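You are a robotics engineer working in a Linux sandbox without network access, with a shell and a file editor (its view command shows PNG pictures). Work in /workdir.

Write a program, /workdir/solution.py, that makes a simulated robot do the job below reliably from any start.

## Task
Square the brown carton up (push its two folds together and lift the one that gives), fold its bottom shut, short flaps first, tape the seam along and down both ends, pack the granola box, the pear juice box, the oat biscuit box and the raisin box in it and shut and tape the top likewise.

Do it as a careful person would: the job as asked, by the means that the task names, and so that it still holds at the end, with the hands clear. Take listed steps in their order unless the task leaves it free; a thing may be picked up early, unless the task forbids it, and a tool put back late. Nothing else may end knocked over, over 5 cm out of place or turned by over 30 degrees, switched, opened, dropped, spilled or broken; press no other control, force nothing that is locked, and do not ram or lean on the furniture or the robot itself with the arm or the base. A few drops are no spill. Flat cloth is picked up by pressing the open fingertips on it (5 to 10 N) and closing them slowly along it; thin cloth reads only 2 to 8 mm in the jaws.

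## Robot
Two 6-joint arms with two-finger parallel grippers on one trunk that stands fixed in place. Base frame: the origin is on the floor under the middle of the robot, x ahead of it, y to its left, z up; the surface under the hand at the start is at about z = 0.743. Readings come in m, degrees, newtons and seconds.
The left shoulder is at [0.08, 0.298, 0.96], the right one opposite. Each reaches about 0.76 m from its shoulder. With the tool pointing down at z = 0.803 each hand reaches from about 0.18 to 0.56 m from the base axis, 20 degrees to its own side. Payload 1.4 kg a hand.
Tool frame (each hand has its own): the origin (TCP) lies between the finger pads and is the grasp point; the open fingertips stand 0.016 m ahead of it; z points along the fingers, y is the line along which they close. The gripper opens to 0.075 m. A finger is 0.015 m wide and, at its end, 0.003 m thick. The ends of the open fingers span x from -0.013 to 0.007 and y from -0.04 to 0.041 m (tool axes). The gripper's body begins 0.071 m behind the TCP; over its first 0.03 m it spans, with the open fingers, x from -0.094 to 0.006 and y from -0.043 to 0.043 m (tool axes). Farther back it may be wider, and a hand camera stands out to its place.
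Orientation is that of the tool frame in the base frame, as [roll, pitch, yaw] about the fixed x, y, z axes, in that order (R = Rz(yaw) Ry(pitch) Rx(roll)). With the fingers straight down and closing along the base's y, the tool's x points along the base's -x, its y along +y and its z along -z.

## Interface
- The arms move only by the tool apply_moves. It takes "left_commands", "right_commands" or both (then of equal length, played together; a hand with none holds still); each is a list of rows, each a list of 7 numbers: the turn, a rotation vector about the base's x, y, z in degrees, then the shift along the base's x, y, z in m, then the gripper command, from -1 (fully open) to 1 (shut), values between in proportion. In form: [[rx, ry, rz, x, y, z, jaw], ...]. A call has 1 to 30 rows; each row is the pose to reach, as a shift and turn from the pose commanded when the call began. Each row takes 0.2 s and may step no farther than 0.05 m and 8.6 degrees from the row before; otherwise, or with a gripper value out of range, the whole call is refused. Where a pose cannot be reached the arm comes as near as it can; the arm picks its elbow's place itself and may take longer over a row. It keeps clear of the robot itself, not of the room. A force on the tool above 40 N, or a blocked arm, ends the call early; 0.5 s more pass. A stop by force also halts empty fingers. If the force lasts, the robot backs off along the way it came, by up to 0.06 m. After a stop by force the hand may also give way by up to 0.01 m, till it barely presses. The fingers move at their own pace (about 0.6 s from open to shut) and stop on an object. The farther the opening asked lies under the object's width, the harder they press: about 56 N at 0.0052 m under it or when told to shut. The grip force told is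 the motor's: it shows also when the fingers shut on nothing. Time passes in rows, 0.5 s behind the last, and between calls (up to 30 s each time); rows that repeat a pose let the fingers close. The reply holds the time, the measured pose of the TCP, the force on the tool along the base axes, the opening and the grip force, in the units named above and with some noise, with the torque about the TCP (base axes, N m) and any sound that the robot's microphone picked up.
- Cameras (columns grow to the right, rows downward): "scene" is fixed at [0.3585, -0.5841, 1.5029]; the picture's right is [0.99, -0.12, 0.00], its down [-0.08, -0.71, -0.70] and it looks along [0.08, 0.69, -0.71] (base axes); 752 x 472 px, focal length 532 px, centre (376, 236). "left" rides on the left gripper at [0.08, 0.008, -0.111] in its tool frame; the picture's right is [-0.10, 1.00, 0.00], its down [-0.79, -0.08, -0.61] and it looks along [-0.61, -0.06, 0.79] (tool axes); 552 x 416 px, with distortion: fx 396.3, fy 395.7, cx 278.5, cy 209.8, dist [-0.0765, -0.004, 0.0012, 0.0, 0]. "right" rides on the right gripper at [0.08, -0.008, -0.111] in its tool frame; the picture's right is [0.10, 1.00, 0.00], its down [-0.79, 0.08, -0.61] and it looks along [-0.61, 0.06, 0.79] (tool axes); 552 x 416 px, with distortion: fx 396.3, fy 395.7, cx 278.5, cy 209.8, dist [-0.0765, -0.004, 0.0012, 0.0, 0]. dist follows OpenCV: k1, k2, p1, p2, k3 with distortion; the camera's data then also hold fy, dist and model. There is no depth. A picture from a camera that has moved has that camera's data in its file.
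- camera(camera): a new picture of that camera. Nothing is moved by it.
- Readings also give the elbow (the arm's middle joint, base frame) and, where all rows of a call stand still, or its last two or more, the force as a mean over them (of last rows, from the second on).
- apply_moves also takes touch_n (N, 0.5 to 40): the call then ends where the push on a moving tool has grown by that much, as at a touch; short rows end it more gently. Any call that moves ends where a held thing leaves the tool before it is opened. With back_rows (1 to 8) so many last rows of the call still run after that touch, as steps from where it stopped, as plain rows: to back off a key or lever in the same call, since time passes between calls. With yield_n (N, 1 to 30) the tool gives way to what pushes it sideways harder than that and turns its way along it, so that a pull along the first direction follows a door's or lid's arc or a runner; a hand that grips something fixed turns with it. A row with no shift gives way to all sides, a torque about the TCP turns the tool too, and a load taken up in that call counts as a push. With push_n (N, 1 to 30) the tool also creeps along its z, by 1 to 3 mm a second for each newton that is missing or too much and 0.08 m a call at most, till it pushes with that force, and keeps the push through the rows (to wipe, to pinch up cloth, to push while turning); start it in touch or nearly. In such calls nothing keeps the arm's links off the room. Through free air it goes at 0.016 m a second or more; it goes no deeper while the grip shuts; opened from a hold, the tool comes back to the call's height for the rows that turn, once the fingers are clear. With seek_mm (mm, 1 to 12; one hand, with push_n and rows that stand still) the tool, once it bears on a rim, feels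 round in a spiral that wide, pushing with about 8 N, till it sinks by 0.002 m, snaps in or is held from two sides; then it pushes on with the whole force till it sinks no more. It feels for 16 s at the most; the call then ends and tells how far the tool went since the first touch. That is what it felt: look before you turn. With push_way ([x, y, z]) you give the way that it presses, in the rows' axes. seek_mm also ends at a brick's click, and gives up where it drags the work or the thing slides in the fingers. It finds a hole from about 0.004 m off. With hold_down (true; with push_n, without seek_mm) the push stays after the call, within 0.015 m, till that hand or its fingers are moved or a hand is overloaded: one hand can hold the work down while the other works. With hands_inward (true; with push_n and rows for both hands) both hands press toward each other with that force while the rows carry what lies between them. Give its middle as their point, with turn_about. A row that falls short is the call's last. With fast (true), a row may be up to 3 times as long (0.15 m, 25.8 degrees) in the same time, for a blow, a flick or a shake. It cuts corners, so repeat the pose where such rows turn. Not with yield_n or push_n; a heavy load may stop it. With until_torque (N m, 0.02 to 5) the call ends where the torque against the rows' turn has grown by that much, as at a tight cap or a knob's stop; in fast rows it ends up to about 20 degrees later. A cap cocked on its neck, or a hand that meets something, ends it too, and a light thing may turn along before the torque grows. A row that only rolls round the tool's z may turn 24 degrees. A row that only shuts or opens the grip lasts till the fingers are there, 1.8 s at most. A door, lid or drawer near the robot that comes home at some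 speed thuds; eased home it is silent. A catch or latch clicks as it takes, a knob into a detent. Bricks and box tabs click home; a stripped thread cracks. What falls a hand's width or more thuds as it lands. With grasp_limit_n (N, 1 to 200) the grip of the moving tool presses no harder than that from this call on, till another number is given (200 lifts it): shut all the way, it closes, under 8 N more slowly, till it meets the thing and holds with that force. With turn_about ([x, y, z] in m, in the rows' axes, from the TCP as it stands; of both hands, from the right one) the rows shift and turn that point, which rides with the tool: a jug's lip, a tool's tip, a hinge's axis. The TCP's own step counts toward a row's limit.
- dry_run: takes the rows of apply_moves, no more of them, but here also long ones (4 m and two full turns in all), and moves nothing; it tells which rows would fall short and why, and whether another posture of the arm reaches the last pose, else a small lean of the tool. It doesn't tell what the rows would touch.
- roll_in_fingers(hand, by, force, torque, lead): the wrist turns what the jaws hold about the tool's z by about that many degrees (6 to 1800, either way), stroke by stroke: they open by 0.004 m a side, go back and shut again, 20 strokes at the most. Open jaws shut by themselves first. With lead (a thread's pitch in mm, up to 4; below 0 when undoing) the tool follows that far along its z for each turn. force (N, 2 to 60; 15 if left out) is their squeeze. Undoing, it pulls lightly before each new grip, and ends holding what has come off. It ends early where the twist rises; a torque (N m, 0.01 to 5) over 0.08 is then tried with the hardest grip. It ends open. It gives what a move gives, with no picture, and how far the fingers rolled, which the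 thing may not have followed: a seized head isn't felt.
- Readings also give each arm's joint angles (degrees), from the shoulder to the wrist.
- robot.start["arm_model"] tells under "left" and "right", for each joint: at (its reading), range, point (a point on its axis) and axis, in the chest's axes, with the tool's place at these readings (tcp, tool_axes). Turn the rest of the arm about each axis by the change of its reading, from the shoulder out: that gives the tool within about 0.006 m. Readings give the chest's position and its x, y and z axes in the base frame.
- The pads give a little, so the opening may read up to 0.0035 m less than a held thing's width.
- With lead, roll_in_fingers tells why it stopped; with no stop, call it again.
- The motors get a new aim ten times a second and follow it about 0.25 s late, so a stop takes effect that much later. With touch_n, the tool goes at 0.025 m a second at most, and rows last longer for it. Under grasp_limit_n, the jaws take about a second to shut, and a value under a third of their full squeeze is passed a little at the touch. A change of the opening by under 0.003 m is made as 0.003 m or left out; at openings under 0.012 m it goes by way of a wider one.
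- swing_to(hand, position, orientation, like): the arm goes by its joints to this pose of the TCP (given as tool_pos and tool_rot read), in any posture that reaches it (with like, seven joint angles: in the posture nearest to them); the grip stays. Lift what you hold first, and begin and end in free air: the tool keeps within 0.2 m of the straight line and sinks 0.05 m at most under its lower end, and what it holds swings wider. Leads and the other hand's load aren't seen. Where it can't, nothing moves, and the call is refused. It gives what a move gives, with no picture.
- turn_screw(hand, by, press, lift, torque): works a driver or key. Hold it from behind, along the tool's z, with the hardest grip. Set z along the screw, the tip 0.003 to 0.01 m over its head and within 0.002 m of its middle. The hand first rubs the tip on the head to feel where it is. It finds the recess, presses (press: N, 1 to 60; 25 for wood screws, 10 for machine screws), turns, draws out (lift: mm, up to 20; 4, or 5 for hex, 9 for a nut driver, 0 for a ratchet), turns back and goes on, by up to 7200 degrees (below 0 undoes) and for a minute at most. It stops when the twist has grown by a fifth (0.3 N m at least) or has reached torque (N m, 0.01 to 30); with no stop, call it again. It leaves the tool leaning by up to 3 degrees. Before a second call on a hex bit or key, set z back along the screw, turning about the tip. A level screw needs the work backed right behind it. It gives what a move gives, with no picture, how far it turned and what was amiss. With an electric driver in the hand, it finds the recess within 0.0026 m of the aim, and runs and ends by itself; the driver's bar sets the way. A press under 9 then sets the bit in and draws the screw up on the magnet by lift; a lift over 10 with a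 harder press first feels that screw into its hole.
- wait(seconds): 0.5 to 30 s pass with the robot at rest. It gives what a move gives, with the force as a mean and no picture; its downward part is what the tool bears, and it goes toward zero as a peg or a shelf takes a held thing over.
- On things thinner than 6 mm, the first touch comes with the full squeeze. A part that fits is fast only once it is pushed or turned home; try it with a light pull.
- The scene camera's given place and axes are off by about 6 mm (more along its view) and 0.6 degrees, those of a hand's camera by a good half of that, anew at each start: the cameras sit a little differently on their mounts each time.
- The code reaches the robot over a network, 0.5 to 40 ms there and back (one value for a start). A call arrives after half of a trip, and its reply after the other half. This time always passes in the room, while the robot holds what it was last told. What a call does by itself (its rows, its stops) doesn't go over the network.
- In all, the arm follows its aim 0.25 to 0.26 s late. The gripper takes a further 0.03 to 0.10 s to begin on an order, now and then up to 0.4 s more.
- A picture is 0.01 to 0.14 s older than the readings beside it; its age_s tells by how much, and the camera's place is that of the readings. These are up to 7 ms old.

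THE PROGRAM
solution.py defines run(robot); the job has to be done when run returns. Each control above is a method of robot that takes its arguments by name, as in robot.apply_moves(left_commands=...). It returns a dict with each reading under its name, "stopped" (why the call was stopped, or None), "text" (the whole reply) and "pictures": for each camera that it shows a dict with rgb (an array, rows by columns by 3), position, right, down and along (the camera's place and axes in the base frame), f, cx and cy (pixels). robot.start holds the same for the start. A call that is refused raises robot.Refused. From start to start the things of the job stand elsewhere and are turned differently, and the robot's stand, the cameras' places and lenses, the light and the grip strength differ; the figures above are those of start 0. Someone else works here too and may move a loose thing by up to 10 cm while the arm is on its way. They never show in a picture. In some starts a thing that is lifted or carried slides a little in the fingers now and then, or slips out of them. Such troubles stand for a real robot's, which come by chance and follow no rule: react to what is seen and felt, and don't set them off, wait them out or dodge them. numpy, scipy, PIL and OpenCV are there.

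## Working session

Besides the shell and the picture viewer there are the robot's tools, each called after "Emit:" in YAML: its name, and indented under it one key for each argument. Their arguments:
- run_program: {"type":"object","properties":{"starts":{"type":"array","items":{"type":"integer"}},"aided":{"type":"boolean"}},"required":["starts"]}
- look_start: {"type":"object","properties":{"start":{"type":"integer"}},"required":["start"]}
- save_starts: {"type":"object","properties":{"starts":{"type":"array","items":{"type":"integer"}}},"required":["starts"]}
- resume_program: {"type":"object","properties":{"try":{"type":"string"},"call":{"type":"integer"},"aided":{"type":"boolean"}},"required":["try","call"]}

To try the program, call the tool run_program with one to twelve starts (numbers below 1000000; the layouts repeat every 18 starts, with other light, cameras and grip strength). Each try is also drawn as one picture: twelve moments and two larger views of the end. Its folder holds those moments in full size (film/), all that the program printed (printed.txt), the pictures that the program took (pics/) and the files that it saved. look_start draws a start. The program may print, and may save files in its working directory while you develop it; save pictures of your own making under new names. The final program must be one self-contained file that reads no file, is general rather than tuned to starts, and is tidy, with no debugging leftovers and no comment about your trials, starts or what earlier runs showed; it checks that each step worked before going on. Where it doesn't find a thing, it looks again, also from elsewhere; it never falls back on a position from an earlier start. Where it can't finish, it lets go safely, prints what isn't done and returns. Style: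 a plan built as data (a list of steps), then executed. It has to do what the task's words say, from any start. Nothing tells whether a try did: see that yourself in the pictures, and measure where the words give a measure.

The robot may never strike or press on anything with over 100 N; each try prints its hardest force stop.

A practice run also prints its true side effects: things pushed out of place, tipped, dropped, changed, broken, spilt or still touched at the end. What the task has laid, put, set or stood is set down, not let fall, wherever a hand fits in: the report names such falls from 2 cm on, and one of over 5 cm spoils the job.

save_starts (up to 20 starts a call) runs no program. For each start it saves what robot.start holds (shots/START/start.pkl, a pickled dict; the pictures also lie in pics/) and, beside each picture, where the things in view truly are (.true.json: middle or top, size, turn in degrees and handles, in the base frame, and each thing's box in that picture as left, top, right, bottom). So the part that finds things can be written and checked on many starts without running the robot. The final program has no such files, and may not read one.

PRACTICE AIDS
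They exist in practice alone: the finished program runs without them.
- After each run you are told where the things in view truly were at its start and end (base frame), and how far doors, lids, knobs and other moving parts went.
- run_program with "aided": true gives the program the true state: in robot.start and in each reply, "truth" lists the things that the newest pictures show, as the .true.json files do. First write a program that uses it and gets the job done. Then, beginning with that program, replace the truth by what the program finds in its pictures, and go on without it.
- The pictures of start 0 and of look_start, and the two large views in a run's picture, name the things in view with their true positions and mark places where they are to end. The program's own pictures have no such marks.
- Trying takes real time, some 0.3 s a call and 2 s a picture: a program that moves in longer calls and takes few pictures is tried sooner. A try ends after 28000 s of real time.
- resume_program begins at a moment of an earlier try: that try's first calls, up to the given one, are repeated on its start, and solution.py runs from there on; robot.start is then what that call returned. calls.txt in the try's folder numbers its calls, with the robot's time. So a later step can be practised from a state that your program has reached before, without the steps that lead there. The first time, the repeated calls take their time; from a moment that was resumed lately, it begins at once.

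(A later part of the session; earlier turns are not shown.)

View /workdir/v/a.png

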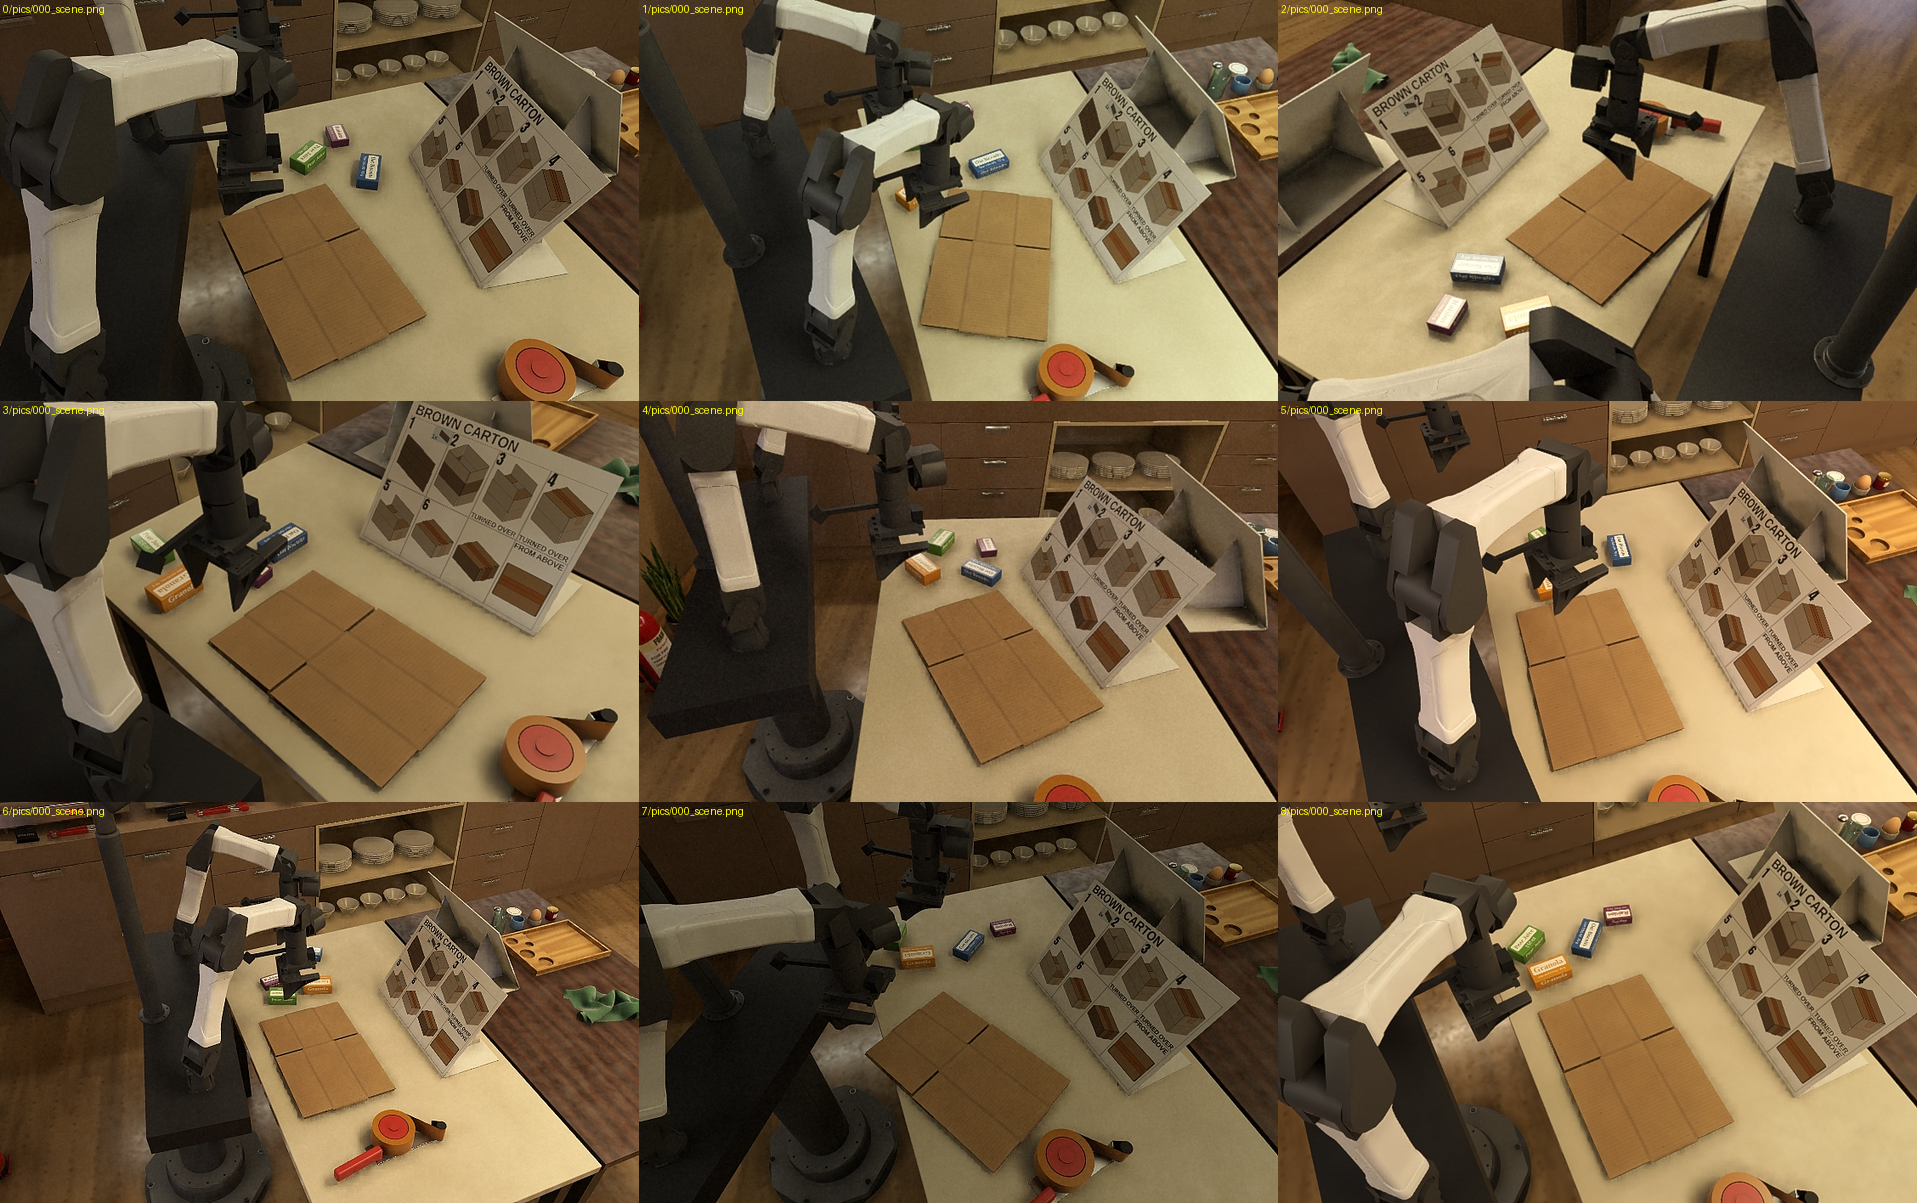

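View /workdir/v/b.png

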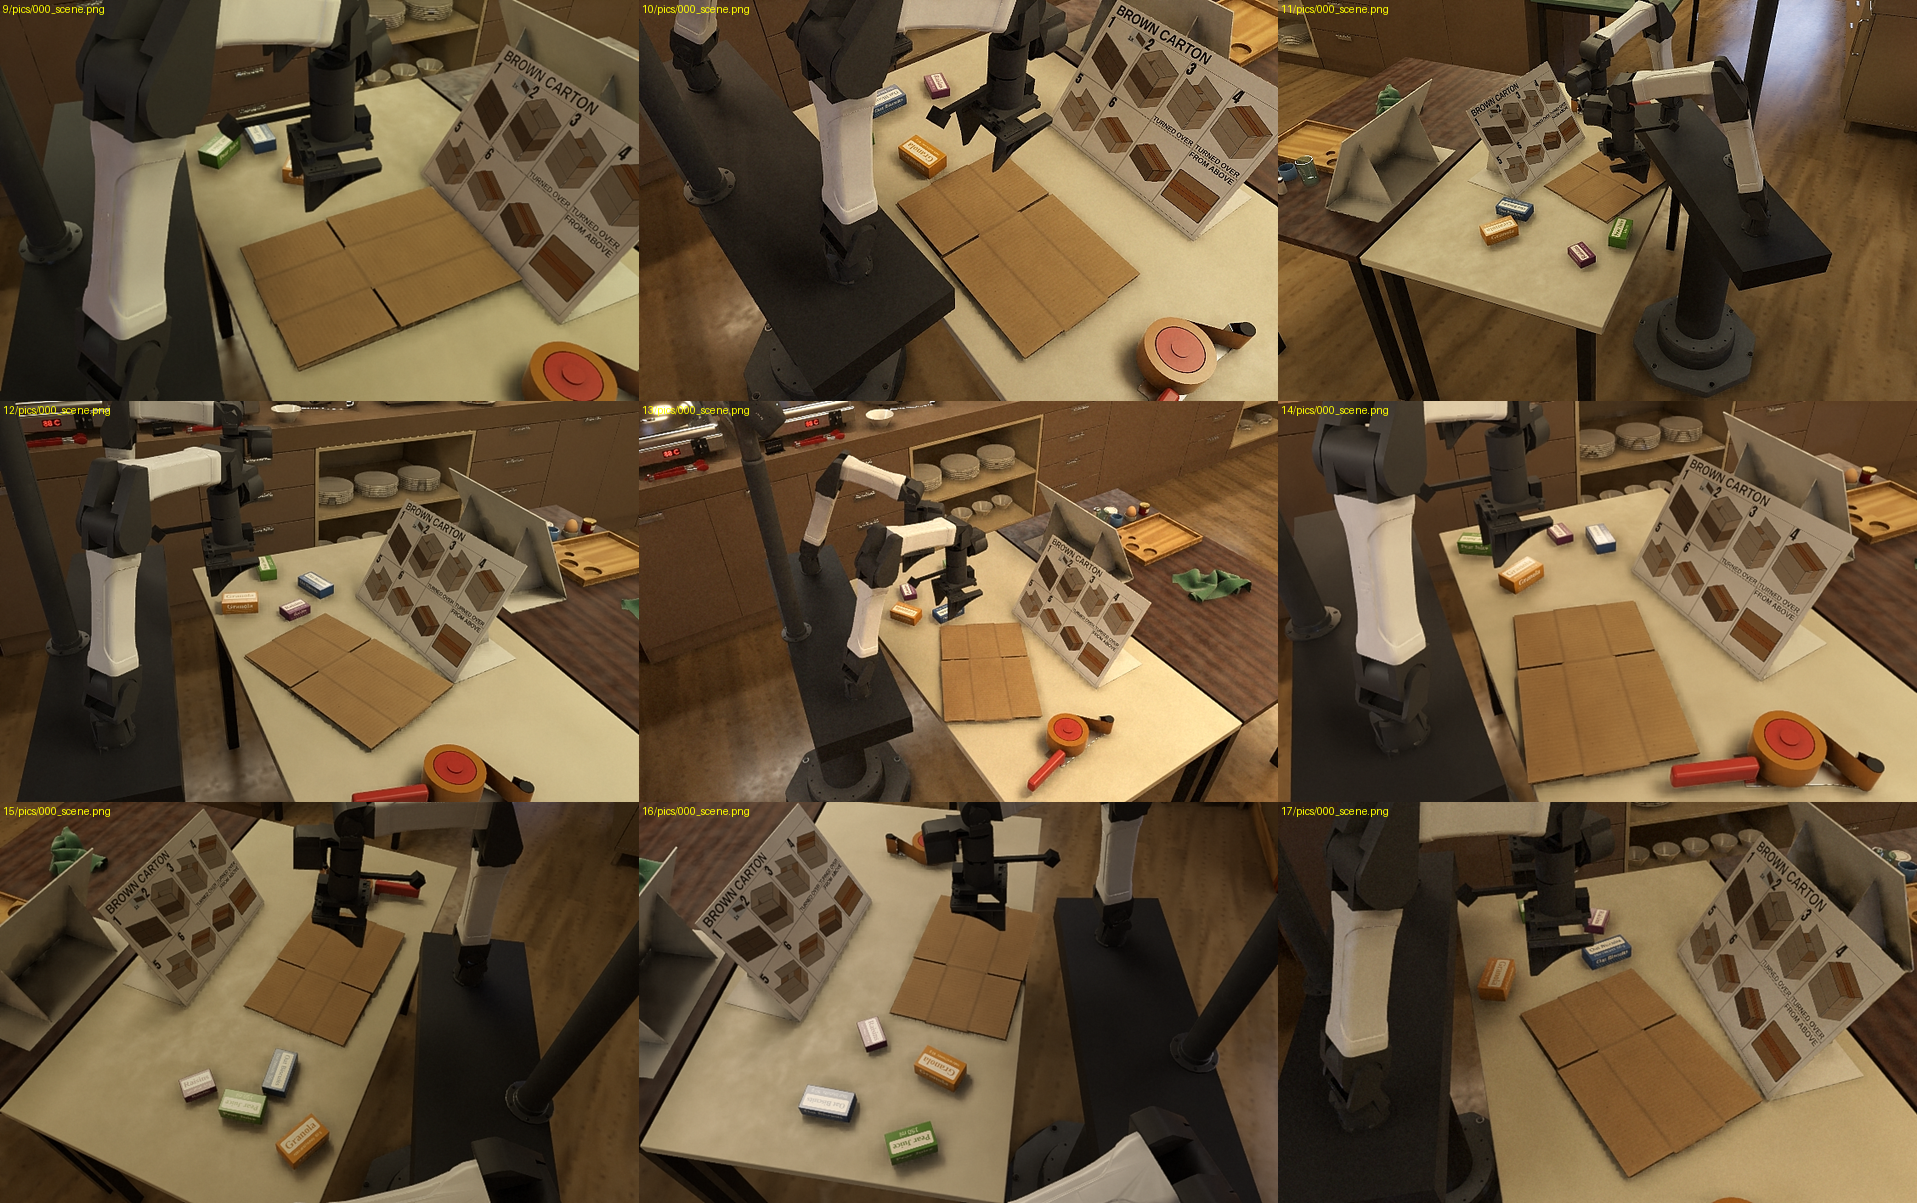

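```bash
cd /workdir; python3 -c "import mujoco; print(mujoco.__version__)"; python3 - <<'E'
from PIL import Image
a=Image.open('shots/3/pics/000_scene.png').crop((410,0,752,290)).resize((1368,1160),Image.LANCZOS);a.save('v/a.png')
ims=[Image.open('shots/6/pics/000_scene.png').crop((380,350,540,460)).resize((800,550),Image.LANCZOS),
Image.open('shots/14/pics/000_scene.png').crop((450,330,730,472)).resize((840,426),Image.LANCZOS),
Image.open('shots/13/pics/000_scene.png').crop((440,350,580,470)).resize((700,600),Image.LANCZOS),
Image.open('shots/10/pics/000_scene.png').crop((570,350,740,472)).resize((850,610),Image.LANCZOS)]
M=Image.new('RGB',(1700,1220))
for k,i in enumerate(ims): M.paste(i,((k%2)*850,(k//2)*610))
M.save('v/b.png')
import json
names=set()
for s in range(18):
    for c in ['scene','left','right']:
        for t in json.load(open(f'shots/{s}/pics/000_{c}.true.json'))['things']: names.add(t['name'])
print(names)
E
```

```text
3.10.0
{'brown carton front bottom flap', 'brown carton front top flap', 'pear juice box', 'brown carton left bottom flap', 'brown carton left wall', 'brown carton', 'brown carton back wall', 'brown carton left top flap', 'leaflet', 'oat biscuit box', 'raisin box', 'brown carton back top flap', 'granola box', 'brown carton back bottom flap', 'brown carton right wall', 'brown carton inside', 'brown carton right bottom flap', 'brown carton right top flap'}
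```

View /workdir/v/a.png

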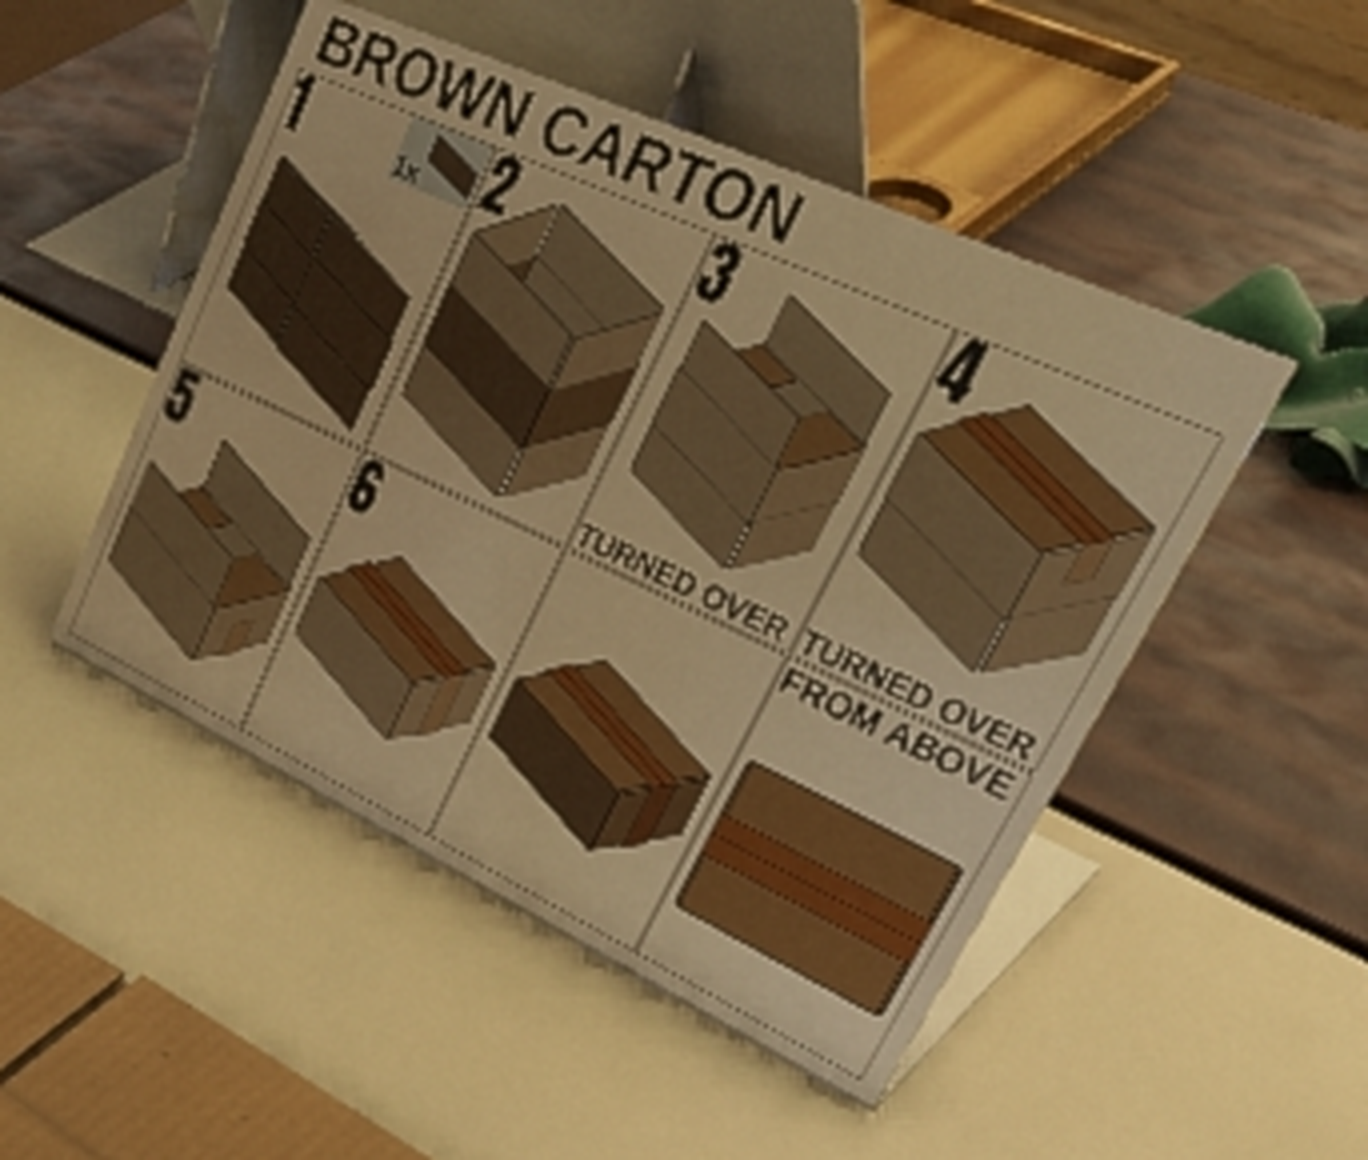

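View /workdir/v/b.png

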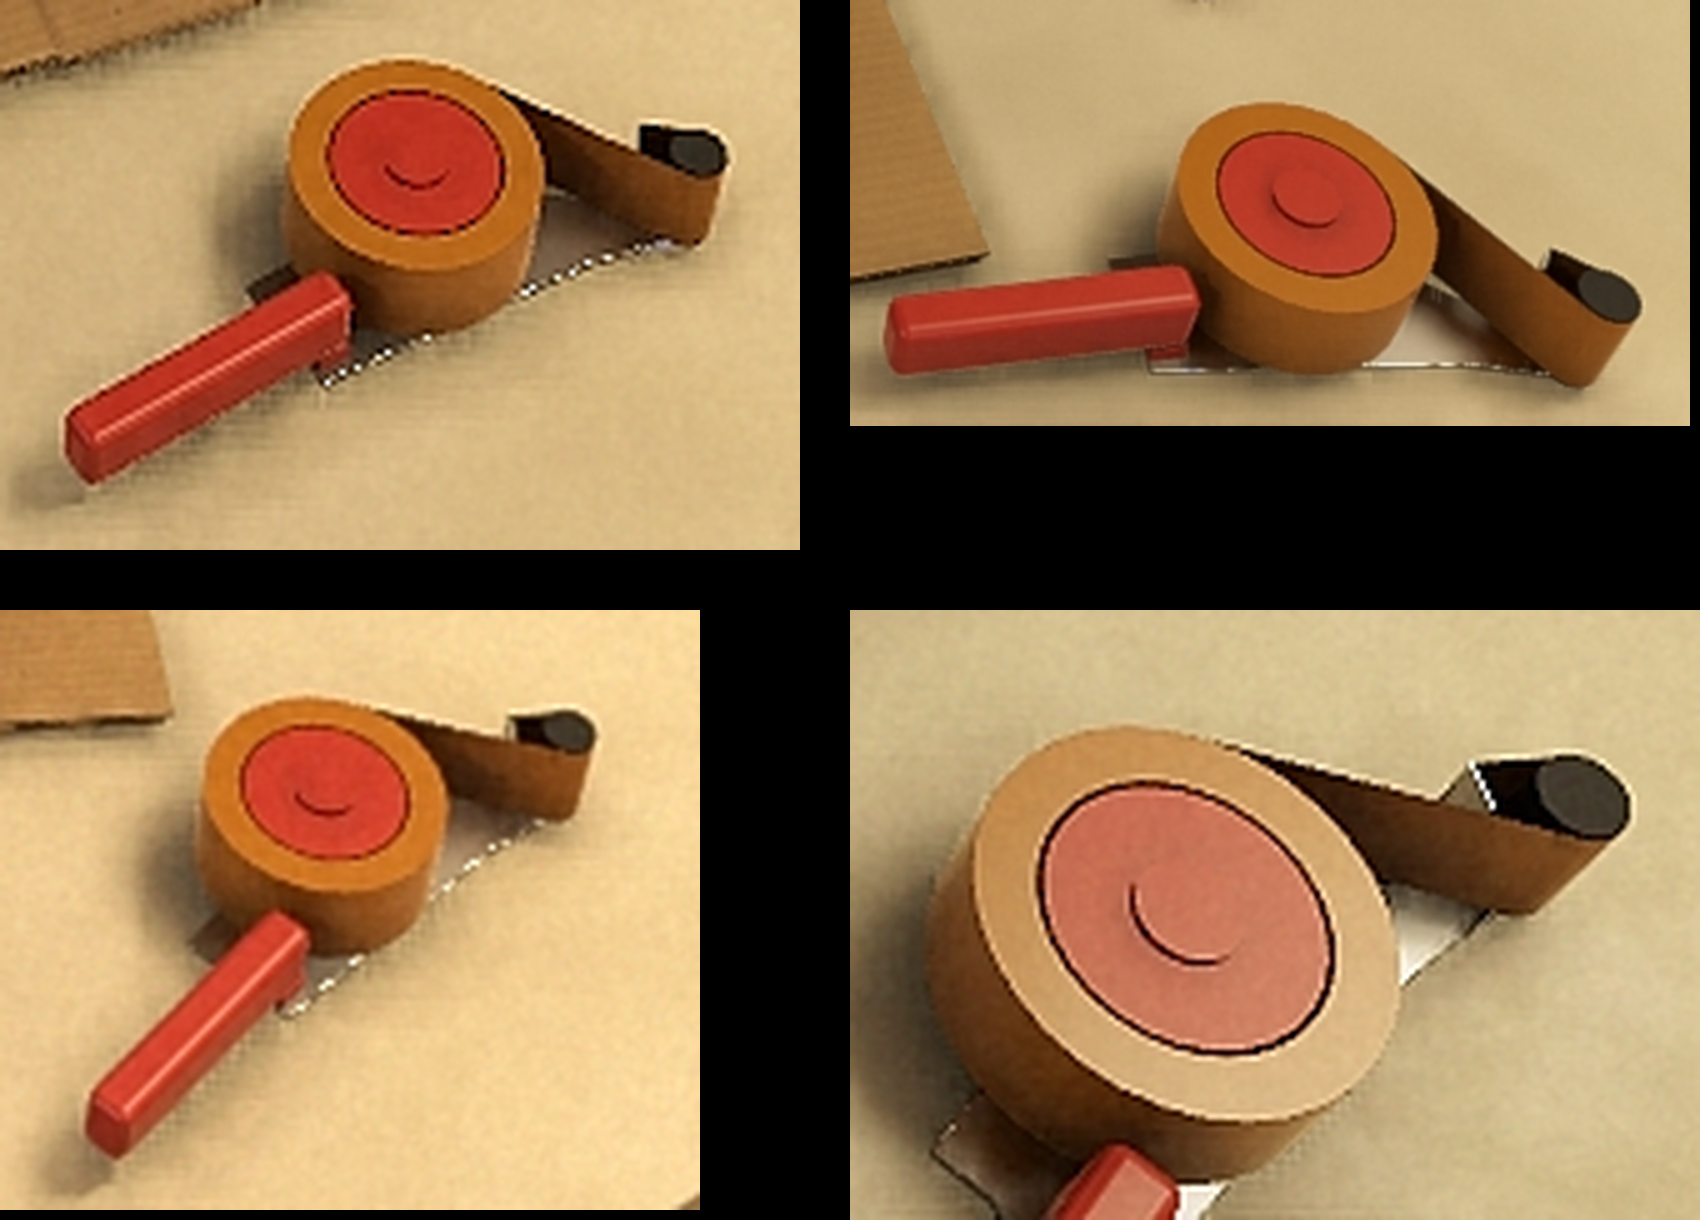

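Emit:
look_start:
  start: 6

```text
time_s: 0.0
left_tool_pos: [0.3534, 0.1754, 0.9539]
left_tool_rot: [-179.7, 0.1, 179.6]
left_wrist_force: [-0.7, -0.3, -0.6]
left_torque: [-0.01, -0.03, -0.01]
left_opening: 0.0751
left_grip_force: 0.0
left_joint angles: [20.2, 19.3, 0.0, 87.9, 72.6, 89.8, 19.8]
left_elbow: [0.1611, 0.2629, 1.2091]
right_tool_pos: [0.3191, -0.086, 0.9543]
right_tool_rot: [179.3, -0.4, -179.3]
right_wrist_force: [-0.4, -0.5, -0.6]
right_torque: [0.03, 0.04, 0.01]
right_opening: 0.0751
right_grip_force: 0.2
right_joint angles: [34.9, 22.0, 0.0, 84.1, 73.8, 89.2, 34.3]
right_elbow: [0.1573, -0.2321, 1.2049]
chest position: [-0.0004, 0.0001, 0.9601]
chest axes: [[1.0, 0.0, 0.0], [0.0, 1.0, 0.0], [0.0, 0.0, 1.0]]
pictures: runs/002_start6/pics/000_scene.png, runs/002_start6/pics/000_right.png, runs/002_start6/pics/000_left.png
```

View /workdir/runs/002_start6/pics/000_scene.png

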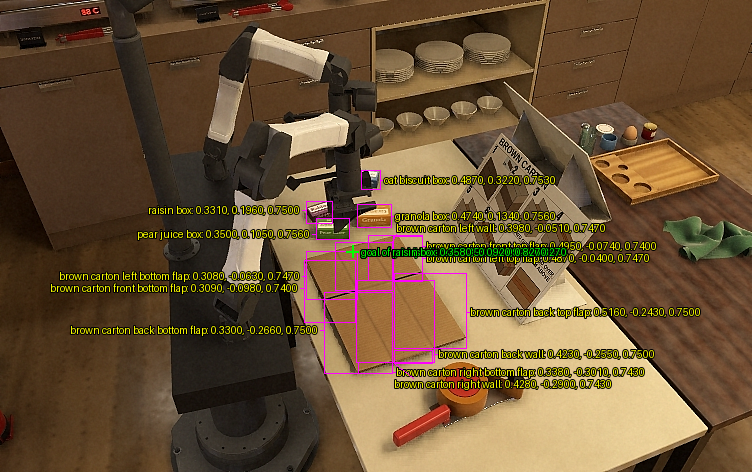

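```bash
cd /workdir; ls -R runs | head -30; python3 - <<'E'
import json,pickle,numpy as np
for s in [6,9]:
    T={}
    for c in ['scene','left','right']:
        for t in json.load(open(f'shots/{s}/pics/000_{c}.true.json'))['things']: T[t['name']]=t
    print(s)
    for n,t in T.items():
        if 'carton' in n: print('  ',{k:v for k,v in t.items() if k not in('box','moves','shut_open')})
for s in range(18):
    d=pickle.load(open(f'shots/{s}/start.pkl','rb'))
    p=d['pictures']['scene']
    print(s,p['position'],p['along'],p['f'],p['rgb'].shape,d['pictures']['left']['f'],d['pictures']['left']['rgb'].shape,d['left_tool_pos'],d['right_tool_pos'])
E
```

```text
runs:
002_start6

runs/002_start6:
pics

runs/002_start6/pics:
000_left.json
000_left.png
000_right.json
000_right.png
000_scene.json
000_scene.png
6
   {'name': 'brown carton', 'centre': [0.402, -0.086, 0.74], 'size': [0.24, 0.101, 0.004], 'yaw': -83.0, 'tilt': 0, 'foot_top_z': [0.738, 0.742]}
   {'name': 'brown carton inside', 'top': [0.358, -0.092, 0.827], 'size': [0.228, 0.158], 'yaw': -83.0}
   {'name': 'brown carton left bottom flap', 'centre': [0.308, -0.063, 0.747], 'handles': [[0.277, -0.094, 0.748]], 'axis': [0.12, -0.99, 0.03], 'pivot': [0.351, -0.057, 0.747], 'now': 0.0}
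   {'name': 'brown carton front bottom flap', 'centre': [0.309, -0.098, 0.74], 'handles': [[0.27, -0.064, 0.74]], 'axis': [-0.12, 0.99, 0.0], 'pivot': [0.352, -0.093, 0.74], 'now': 0.0}
   {'name': 'brown carton left wall', 'centre': [0.398, -0.051, 0.747], 'axis': [-0.99, -0.12, 0.0], 'pivot': [0.408, -0.136, 0.748], 'now': 2.0}
   {'name': 'brown carton left top flap', 'centre': [0.487, -0.04, 0.747], 'handles': [[0.521, -0.036, 0.747]], 'axis': [-0.12, 0.99, -0.03], 'pivot': [0.444, -0.046, 0.747], 'now': 0.0}
   {'name': 'brown carton back bottom flap', 'centre': [0.33, -0.266, 0.75], 'handles': [[0.3, -0.309, 0.75]], 'axis': [0.12, -0.99, 0.0], 'pivot': [0.373, -0.261, 0.75], 'now': 0.0}
   {'name': 'brown carton front top flap', 'centre': [0.495, -0.074, 0.74], 'handles': [[0.53, -0.07, 0.74]], 'axis': [0.12, -0.99, 0.0], 'pivot': [0.452, -0.08, 0.74], 'now': 0.0}
   {'name': 'brown carton back wall', 'centre': [0.423, -0.255, 0.75], 'axis': [-0.99, -0.12, 0.0], 'pivot': [0.438, -0.374, 0.748], 'now': 178.0}
   {'name': 'brown carton right bottom flap', 'centre': [0.338, -0.301, 0.743], 'handles': [[0.3, -0.278, 0.742]], 'axis': [-0.12, 0.99, -0.03], 'pivot': [0.381, -0.295, 0.743], 'now': -0.0}
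   {'name': 'brown carton right wall', 'centre': [0.428, -0.29, 0.743], 'axis': [-0.99, -0.12, 0.0], 'pivot': [0.417, -0.205, 0.742], 'now': 2.0}
   {'name': 'brown carton back top flap', 'centre': [0.516, -0.243, 0.75], 'handles': [[0.551, -0.239, 0.75]], 'axis': [-0.12, 0.99, 0.0], 'pivot': [0.473, -0.248, 0.75], 'now': 0.0}
9
   {'name': 'brown carton', 'centre': [0.365, -0.075, 0.733], 'size': [0.24, 0.101, 0.004], 'yaw': 9.0, 'tilt': 0, 'foot_top_z': [0.731, 0.734]}
   {'name': 'brown carton inside', 'top': [0.371, -0.119, 0.819], 'size': [0.228, 0.158], 'yaw': 9.0}
   {'name': 'brown carton left wall', 'centre': [0.33, -0.08, 0.74], 'axis': [0.15, -0.99, 0.0], 'pivot': [0.414, -0.067, 0.741], 'now': 2.0}
   {'name': 'brown carton left top flap', 'centre': [0.316, 0.009, 0.74], 'handles': [[0.311, 0.043, 0.74]], 'axis': [-0.99, -0.15, -0.03], 'pivot': [0.323, -0.034, 0.74], 'now': 0.0}
   {'name': 'brown carton left bottom flap', 'centre': [0.343, -0.169, 0.74], 'handles': [[0.375, -0.199, 0.74]], 'axis': [0.99, 0.15, 0.03], 'pivot': [0.337, -0.126, 0.74], 'now': 0.0}
   {'name': 'brown carton front top flap', 'centre': [0.351, 0.018, 0.733], 'handles': [[0.345, 0.053, 0.733]], 'axis': [0.99, 0.15, 0.0], 'pivot': [0.357, -0.025, 0.733], 'now': 0.0}
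   {'name': 'brown carton front bottom flap', 'centre': [0.379, -0.167, 0.733], 'handles': [[0.345, -0.208, 0.733]], 'axis': [-0.99, -0.15, 0.0], 'pivot': [0.372, -0.125, 0.733], 'now': 0.0}
   {'name': 'brown carton back wall', 'centre': [0.533, -0.049, 0.742], 'axis': [0.15, -0.99, 0.0], 'pivot': [0.651, -0.031, 0.741], 'now': 178.0}
   {'name': 'brown carton back top flap', 'centre': [0.519, 0.044, 0.742], 'handles': [[0.513, 0.078, 0.742]], 'axis': [-0.99, -0.15, 0.0], 'pivot': [0.525, 0.001, 0.742], 'now': 0.0}
   {'name': 'brown carton back bottom flap', 'centre': [0.547, -0.142, 0.742], 'handles': [[0.59, -0.171, 0.742]], 'axis': [0.99, 0.15, 0.0], 'pivot': [0.54, -0.099, 0.742], 'now': 0.0}
   {'name': 'brown carton right top flap', 'centre': [0.554, 0.045, 0.736], 'handles': [[0.549, 0.079, 0.736]], 'axis': [0.99, 0.15, 0.03], 'pivot': [0.56, 0.002, 0.736], 'now': -0.0}
   {'name': 'brown carton right bottom flap', 'centre': [0.581, -0.133, 0.736], 'handles': [[0.559, -0.171, 0.735]], 'axis': [-0.99, -0.15, -0.03], 'pivot': [0.574, -0.09, 0.736], 'now': 0.0}
0 [ 0.3585 -0.5841  1.5029] [ 0.0829  0.6949 -0.7143] 532.0 (472, 752, 3) 396.3 (416, 552, 3) [0.2867, 0.2713, 1.0152] [0.2695, -0.021, 0.9594]
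1 [ 0.0718 -0.8169  1.8435] [ 0.2806  0.5749 -0.7686] 648.4 (472, 752, 3) 396.3 (416, 552, 3) [0.3093, 0.1197, 0.9623] [0.307, -0.1255, 0.9622]
2 [0.1015 0.5636 1.6128] [ 0.3209 -0.6447 -0.6938] 648.4 (472, 752, 3) 396.3 (416, 552, 3) [0.3367, 0.5077, 0.9458] [0.3858, -0.2006, 0.9466]
3 [-0.0718 -0.692   1.492 ] [ 0.5906  0.4001 -0.7008] 648.4 (472, 752, 3) 396.3 (416, 552, 3) [0.3042, 0.388, 0.9548] [0.3109, -0.2418, 0.9583]
4 [ 0.283  -0.9193  1.4168] [ 0.2121  0.7334 -0.6458] 479.0 (472, 752, 3) 396.3 (416, 552, 3) [0.3774, 0.4378, 0.9499] [0.3138, -0.2389, 0.948]
5 [ 0.1675 -0.5893  1.5582] [ 0.3014  0.5592 -0.7723] 481.1 (472, 752, 3) 396.3 (416, 552, 3) [0.2511, 0.4774, 0.9574] [0.3045, -0.1298, 1.0063]
6 [ 0.1127 -1.2666  1.9311] [ 0.1901  0.7273 -0.6594] 648.4 (472, 752, 3) 396.3 (416, 552, 3) [0.3534, 0.1754, 0.9539] [0.3191, -0.086, 0.9543]
7 [ 0.6153 -0.3817  1.5549] [-0.1806  0.6096 -0.7719] 466.5 (472, 752, 3) 396.3 (416, 552, 3) [0.2926, 0.3129, 0.9815] [0.2703, 0.0075, 0.9482]
8 [ 0.2566 -0.5425  1.6508] [ 0.265   0.4711 -0.8413] 544.6 (472, 752, 3) 396.3 (416, 552, 3) [0.2597, 0.4623, 0.9803] [0.2525, -0.0983, 1.0035]
9 [ 0.173  -0.6524  1.4125] [ 0.2139  0.7394 -0.6384] 628.8 (472, 752, 3) 396.3 (416, 552, 3) [0.3492, 0.2767, 0.9798] [0.3209, -0.0831, 0.9479]
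10 [-0.0771 -0.7278  1.5227] [ 0.4135  0.5042 -0.7581] 588.5 (472, 752, 3) 396.3 (416, 552, 3) [0.2727, 0.0013, 0.9518] [0.3244, -0.3009, 0.95]
11 [0.7457 1.2417 1.7768] [-0.2238 -0.7698 -0.5977] 648.4 (472, 752, 3) 396.3 (416, 552, 3) [0.3154, 0.104, 0.9648] [0.3047, -0.1324, 0.965]
12 [ 0.2151 -1.0408  1.5642] [ 0.2213  0.8147 -0.536 ] 648.4 (472, 752, 3) 396.3 (416, 552, 3) [0.3122, 0.2441, 1.0134] [0.2656, -0.0614, 1.0024]
13 [-0.0818 -1.3128  1.9608] [ 0.3049  0.7188 -0.6247] 648.4 (472, 752, 3) 396.3 (416, 552, 3) [0.3185, 0.0946, 0.9478] [0.3466, -0.1925, 0.9691]
14 [ 0.1229 -0.7735  1.4079] [ 0.3433  0.7032 -0.6226] 568.0 (472, 752, 3) 396.3 (416, 552, 3) [0.3076, 0.544, 0.9478] [0.2603, -0.0722, 0.9764]
15 [0.2848 0.4667 1.6996] [ 0.0911 -0.5918 -0.8009] 570.6 (472, 752, 3) 396.3 (416, 552, 3) [0.302, 0.3907, 0.9598] [0.3091, -0.2457, 1.0264]
16 [0.3983 0.5147 1.6956] [ 0.0047 -0.5996 -0.8003] 613.0 (472, 752, 3) 396.3 (416, 552, 3) [0.3815, 0.4397, 0.9501] [0.3096, -0.2444, 0.9841]
17 [ 0.3243 -0.7576  1.4982] [ 0.1093  0.6912 -0.7143] 611.4 (472, 752, 3) 396.3 (416, 552, 3) [0.3081, 0.1238, 0.9489] [0.3189, -0.0903, 0.9491]
```

```bash
cd /workdir; mkdir -p dev; cat > dev/base0.py <<'E'
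import math, time, pickle
import numpy as np, cv2
from scipy.spatial.transform import Rotation as Rot

def rpy(a): return Rot.from_euler('xyz', a, degrees=True).as_matrix()
def rv(v): return Rot.from_rotvec(np.asarray(v, float), degrees=True).as_matrix()
def Rx(a): return rv([a,0,0])
def Ry(a): return rv([0,a,0])
def Rz(a): return rv([0,0,a])
def rotvec(R): return Rot.from_matrix(R).as_rotvec(degrees=True)
def V(*a): return np.array(a, float)
def unit(v): return np.asarray(v,float)/np.linalg.norm(v)
DOWN = np.diag([-1.,1.,-1.])
np.set_printoptions(precision=4, suppress=True, linewidth=160)

def ray(cam, uv):
    x=(uv[0]-cam['cx'])/cam['f']; y=(uv[1]-cam['cy'])/cam.get('fy',cam['f'])
    if 'dist' in cam:
        K=np.array([[cam['f'],0,cam['cx']],[0,cam['fy'],cam['cy']],[0,0,1]])
        x,y=cv2.undistortPoints(np.array([[uv]],float),K,np.array(cam['dist'],float))[0,0]
    return np.array(cam['right'])*x+np.array(cam['down'])*y+np.array(cam['along'])
def on_z(cam,uv,z):
    d=ray(cam,uv); p=np.array(cam['position']); return p+d*(z-p[2])/d[2]
E
python3 - <<'E'
import sys; sys.path.insert(0,'dev')
from base0 import *
for s,z,pts in [(6,.738,[(463,382,.053),(397,436,.035),(446,408,.04),(519,380,.053)]),(13,.730,[(505,391,.053),(462,452,.035),(495,414,.04),(554,374,.053)]),(14,.731,[(602,398,.053),(465,437,.035),(563,424,.04),(703,428,.053)])]:
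    d=pickle.load(open(f'shots/{s}/start.pkl','rb'))
    for u,v,h in pts: print(s,on_z(d['pictures']['scene'],(u,v),z+h))
E
```

```text
6 [ 0.5012 -0.5103  0.791 ]
6 [ 0.3336 -0.5879  0.773 ]
6 [ 0.4488 -0.554   0.778 ]
6 [ 0.6183 -0.5356  0.791 ]
13 [ 0.542  -0.5817  0.783 ]
13 [ 0.3855 -0.6703  0.765 ]
13 [ 0.4957 -0.6184  0.77  ]
13 [ 0.6713 -0.5843  0.783 ]
14 [ 0.5824 -0.5012  0.784 ]
14 [ 0.3994 -0.462   0.766 ]
14 [ 0.5193 -0.5036  0.771 ]
14 [ 0.6632 -0.5896  0.784 ]
```

```bash
cd /workdir; cat >> dev/base0.py <<'E'

# ---------------- kinematics
SIDE={'left':1.0,'right':-1.0}
L_UP,L_FORE,A_FORE,L_WR,L_TOOL,X_TOOL=0.264,0.2523,13.76,0.074,0.1665,0.044
QMIN=V(-148,-88,2,-88,-88,-118); QMAX=V(173,118,175,88,88,118)
def arm_base(h): return V(0.06,0.3*SIDE[h],0.96)
def fk(h,q,full=False):
    """q: azimuth, shoulder, elbow, wrist pitch, wrist yaw, roll (own convention)"""
    A=Rz(q[0]); s=arm_base(h)+A@V(0.02,0,0)
    e=s+A@Ry(q[1])@V(0,0,L_UP)
    w=e+A@Ry(q[1]+q[2]-A_FORE)@V(0,0,L_FORE)
    B=A@Ry(q[1]+q[2]+q[3]); c=w+B@V(0,0,L_WR)
    R=B@Rx(q[4])@Rz(q[5]); p=c+R@V(X_TOOL,0,L_TOOL)
    return (p,R,[s,e,w,c]) if full else (p,R)
def ik(h,p,R):
    c=p-R@V(X_TOOL,0,L_TOOL)-arm_base(h)
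    az=math.degrees(math.atan2(c[1],c[0])); M=Rz(-az)@R
    yaw=-math.degrees(math.asin(np.clip(M[1,2],-1,1)))
    pit=math.degrees(math.atan2(M[0,2],M[2,2]))
    if pit<-30: pit+=360
    roll=math.degrees(math.atan2(M[1,0],M[1,1]))
    r=math.hypot(c[0],c[1])-0.02-L_WR*math.sin(math.radians(pit)); z=c[2]-L_WR*math.cos(math.radians(pit))
    d=math.hypot(r,z); k=(d*d-L_UP**2-L_FORE**2)/(2*L_UP*L_FORE)
    b=math.acos(np.clip(k,-1,1))
    sh=math.degrees(math.atan2(r,z)-math.atan2(L_FORE*math.sin(b),L_UP+L_FORE*math.cos(b)))
    el=math.degrees(b)+A_FORE
    q=V(az,sh,el,pit-sh-el,yaw,roll)
    margin=min(np.min(q[1:]-QMIN[1:]),np.min(QMAX[1:]-q[1:]),(L_UP+L_FORE-d)*600)
    return q,margin

class Bot:
    def __init__(s,robot):
        s.r=robot; s.last=robot.start; s.cmd={}; s.jaw={}; s.verbose=True
        for h in SIDE:
            s.cmd[h]=s.pose(h); s.jaw[h]=-1.0 if s.last[h+'_opening']>0.07 else 1.0
    def pose(s,h): return np.array(s.last[h+'_tool_pos']),rpy(s.last[h+'_tool_rot'])
    def force(s,h): return np.array(s.last[h+'_wrist_force'])
    def play(s,paths,**kw):
        n=max(len(v) for v in paths.values())
        for i in range(0,n,30):
            args={}; end={}
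            for h,P in paths.items():
                P=list(P)+[P[-1]]*(n-len(P)); p0,R0=s.cmd[h]
                args[h+'_commands']=[[*map(float,rotvec(R@R0.T)),*map(float,p-p0),float(j)] for p,R,j in P[i:i+30]]
                end[h]=P[i:i+30][-1]
            s.last=s.r.apply_moves(**args,**kw)
            for h,(p,R,j) in end.items(): s.cmd[h]=(p,R); s.jaw[h]=j
            if s.last['stopped']:
                print('STOP',s.last['stopped'])
                for h in end: s.cmd[h]=s.pose(h)
                return False
        return True
    def seg(s,a,b,n):
        w=rotvec(b[1]@a[1].T)
        return [(a[0]+(b[0]-a[0])*k/n, rv(w*k/n)@a[1], b[2]) for k in range(1,n+1)]
    def go(s,step=0.04,turn=8,hold=0,**kw):
        T={h:kw.pop(h) for h in SIDE if h in kw}; n=1; G={}
        for h,t in T.items():
            p=s.cmd[h][0] if t[0] is None else np.array(t[0],float); R=s.cmd[h][1] if len(t)<2 or t[1] is None else t[1]
            j=s.jaw[h] if len(t)<3 else t[2]; G[h]=(p,R,j)
            n=max(n,math.ceil(np.linalg.norm(p-s.cmd[h][0])/step),math.ceil(np.linalg.norm(rotvec(R@s.cmd[h][1].T))/turn))
        ok=s.play({h:s.seg(s.cmd[h],g,n)+[g]*hold for h,g in G.items()},**kw)
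        if s.verbose:
            for h,g in G.items():
                p,R=s.pose(h); print('  t=%.1f'%s.last['time_s'],h,'at',p,'err',p-g[0],rotvec(R@g[1].T).round(1),'F',s.force(h),'op',s.last[h+'_opening'],'marg %.0f'%ik(h,g[0],g[1])[1])
        return ok
    def pic(s,c):
        s.last_pic=s.r.camera(camera=c); return s.last_pic['pictures'][c]
def look_pose(h,target,az,pitch,dist,roll=0):
    """tool pose whose camera looks at target"""
    R=Rz(az)@Ry(pitch)@Rz(roll)
    al=unit(V(-0.35,0,0.93)); cp=V(0.08,0,-0.111)
    return np.array(target)-R@(cp+al*dist),R
E
cat > dev/e1.py <<'E'
def run(robot):
    b=Bot(robot)
    print([a for a in dir(robot) if not a.startswith('_')])
    t=time.time()
    g=V(0.56,-0.53,0.77)
    first=True
    for tg,az,pit,d,roll in [(V(0.48,-0.54,0.77),-30,175,0.33,0),(V(0.61,-0.53,0.77),-25,180,0.22,0),(V(0.61,-0.53,0.77),-25,175,0.22,90),(V(0.61,-0.53,0.77),-25,175,0.22,-90),(V(0.61,-0.53,0.77),-70,150,0.2,0),(V(0.40,-0.57,0.77),-70,160,0.22,0)]:
        p,R=look_pose('right',tg,az,pit,d,roll)
        print(p,ik('right',p,R))
        b.go(right=(p,R))
        if first:
            print(b.last['text'],b.last.keys(),b.last['pictures'].keys())
        print(b.last['right_joint angles'],time.time()-t)
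        b.pic('right')
        if first: print(b.last_pic['text'],b.last_pic.keys())
        first=False
        print([x for x in b.last_pic.get('truth',[]) if 'carton' not in x['name']] if isinstance(b.last_pic.get('truth'),list) else b.last_pic.get('truth'))
        print(time.time()-t)
    b.pic('scene')
E
cat dev/base0.py dev/e1.py > solution.py; python3 - <<'E'
import sys; sys.path.insert(0,'dev')
from base0 import *
for s in [0,6,7]:
  d=pickle.load(open(f'shots/{s}/start.pkl','rb'))
  for h in SIDE: print(ik(h,np.array(d[h+'_tool_pos']),rpy(d[h+'_tool_rot'])),d[h+'_joint angles'])
for tg,az,pit,d,roll in [(V(0.48,-0.54,0.77),-30,175,0.33,0),(V(0.61,-0.53,0.77),-25,180,0.22,0),(V(0.61,-0.53,0.77),-25,175,0.22,90),(V(0.61,-0.53,0.77),-25,175,0.22,-90),(V(0.61,-0.53,0.77),-70,150,0.2,0),(V(0.40,-0.57,0.77),-70,160,0.22,0)]:
        p,R=look_pose('right',tg,az,pit,d,roll)
        print(p,ik('right',p,R))
E
```

```text
(array([-6.0295,  0.3217, 96.202 , 83.3667,  0.0893, -5.8295]), np.float64(4.633303225976249)) [6.0, 0.3, 0.0, 96.2, 83.4, 89.9, 5.8]
(array([47.5193, 23.2233, 81.2071, 75.3374, -0.6293, 46.8221]), np.float64(12.662609050700055)) [47.5, 23.3, 0.0, 81.1, 75.4, 89.4, 46.8]
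(array([-20.1999,  19.2611,  87.8502,  72.693 ,   0.2484, -19.8001]), np.float64(15.306979438334992)) [20.2, 19.3, 0.0, 87.9, 72.6, 89.8, 19.8]
(array([34.9313, 22.0189, 84.0735, 73.8445, -0.8037, 34.2342]), np.float64(14.155452935967773)) [34.9, 22.0, 0.0, 84.1, 73.8, 89.2, 34.3]
(array([  2.8156,   0.9296, 103.2607,  75.7431,   0.5055,   3.8157]), np.float64(12.256874682966853)) [-2.8, 1.0, 0.0, 103.2, 75.8, 89.5, -3.9]
(array([50.4921, 28.705 , 75.6862, 75.4678,  0.0108, 49.392 ]), np.float64(12.532209046617737)) [50.5, 28.6, 0.0, 75.9, 75.4, 90.0, 49.4]
[ 0.4338 -0.5133  0.9639] (array([-29.7316,  45.7045,  43.597 ,  85.6986,   0.0234,   0.2674]), np.float64(2.3014471707201807))
[ 0.6123 -0.5311  0.8649] (array([-22.8607,  76.8554,  13.76  ,  89.3846,   0.    ,   2.1393]), -73.84914898446435)
[ 0.6014 -0.5288  0.8645] (array([-27.2512,  75.2361,  13.76  ,  86.0078,  -0.1962,  87.7573]), -29.55555485319403)
[ 0.6036 -0.5242  0.8645] (array([-17.9845,  75.3363,  13.76  ,  85.941 ,   0.6099, -83.0109]), -31.83216536496889)
[ 0.5998 -0.502   0.8408] (array([-16.9246,  76.942 ,  13.76  ,  70.1689,  23.5603,  49.0502]), -0.5552441506924355)
[ 0.3897 -0.5417  0.86  ] (array([-34.9918,  27.0651,  98.2342,  38.1005,  11.3157,  33.3522]), np.float64(49.89951518914586))
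```

```bash
cd /workdir; python3 - <<'E'
import re
s=open('dev/e1.py').read()
L="[(V(0.48,-0.54,0.77),-30,170,0.33,0),(V(0.61,-0.53,0.77),-25,160,0.22,0),(V(0.61,-0.53,0.77),-25,160,0.22,80),(V(0.61,-0.53,0.77),-25,160,0.22,0),(V(0.61,-0.53,0.77),-25,160,0.22,-80),(V(0.61,-0.53,0.77),-70,135,0.22,0),(V(0.40,-0.57,0.77),-70,160,0.22,0)]"
s=re.sub(r"in \[\(V\(0.48.*\]:","in "+L+":",s)
open('dev/e1.py','w').write(s)
import sys; sys.path.insert(0,'dev')
from base0 import *
for tg,az,pit,d,roll in eval(L):
        p,R=look_pose('right',tg,az,pit,d,roll)
        print(p,ik('right',p,R))
E
cat dev/base0.py dev/e1.py > solution.py
```

```text
[ 0.4193 -0.505   0.9586] (array([-29.7117,  33.0299,  65.7945,  71.1757,   0.0501,   0.2839]), np.float64(16.824279408563825))
[ 0.5827 -0.5173  0.86  ] (array([-22.5024,  74.3965,  13.76  ,  71.861 ,   0.854 ,   2.3472]), -4.942918477648606)
[ 0.5799 -0.5187  0.8593] (array([-27.4309,  55.5292,  53.1139,  51.3735,  -0.8312,  77.7156]), 18.0796854794528)
[ 0.5827 -0.5173  0.86  ] (array([-22.5024,  74.3965,  13.76  ,  71.861 ,   0.854 ,   2.3472]), -4.942918477648606)
[ 0.582  -0.5142  0.8593] (array([-17.2653,  57.0922,  50.1714,  52.9042,   2.6383, -72.7266]), 15.499070454172381)
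[ 0.5877 -0.4686  0.8389] (array([-9.9327, 52.4526, 66.6946, 34.3344, 37.7913, 50.8447]), 32.45079675183713)
[ 0.3897 -0.5417  0.86  ] (array([-34.9918,  27.0651,  98.2342,  38.1005,  11.3157,  33.3522]), np.float64(49.89951518914586))
```

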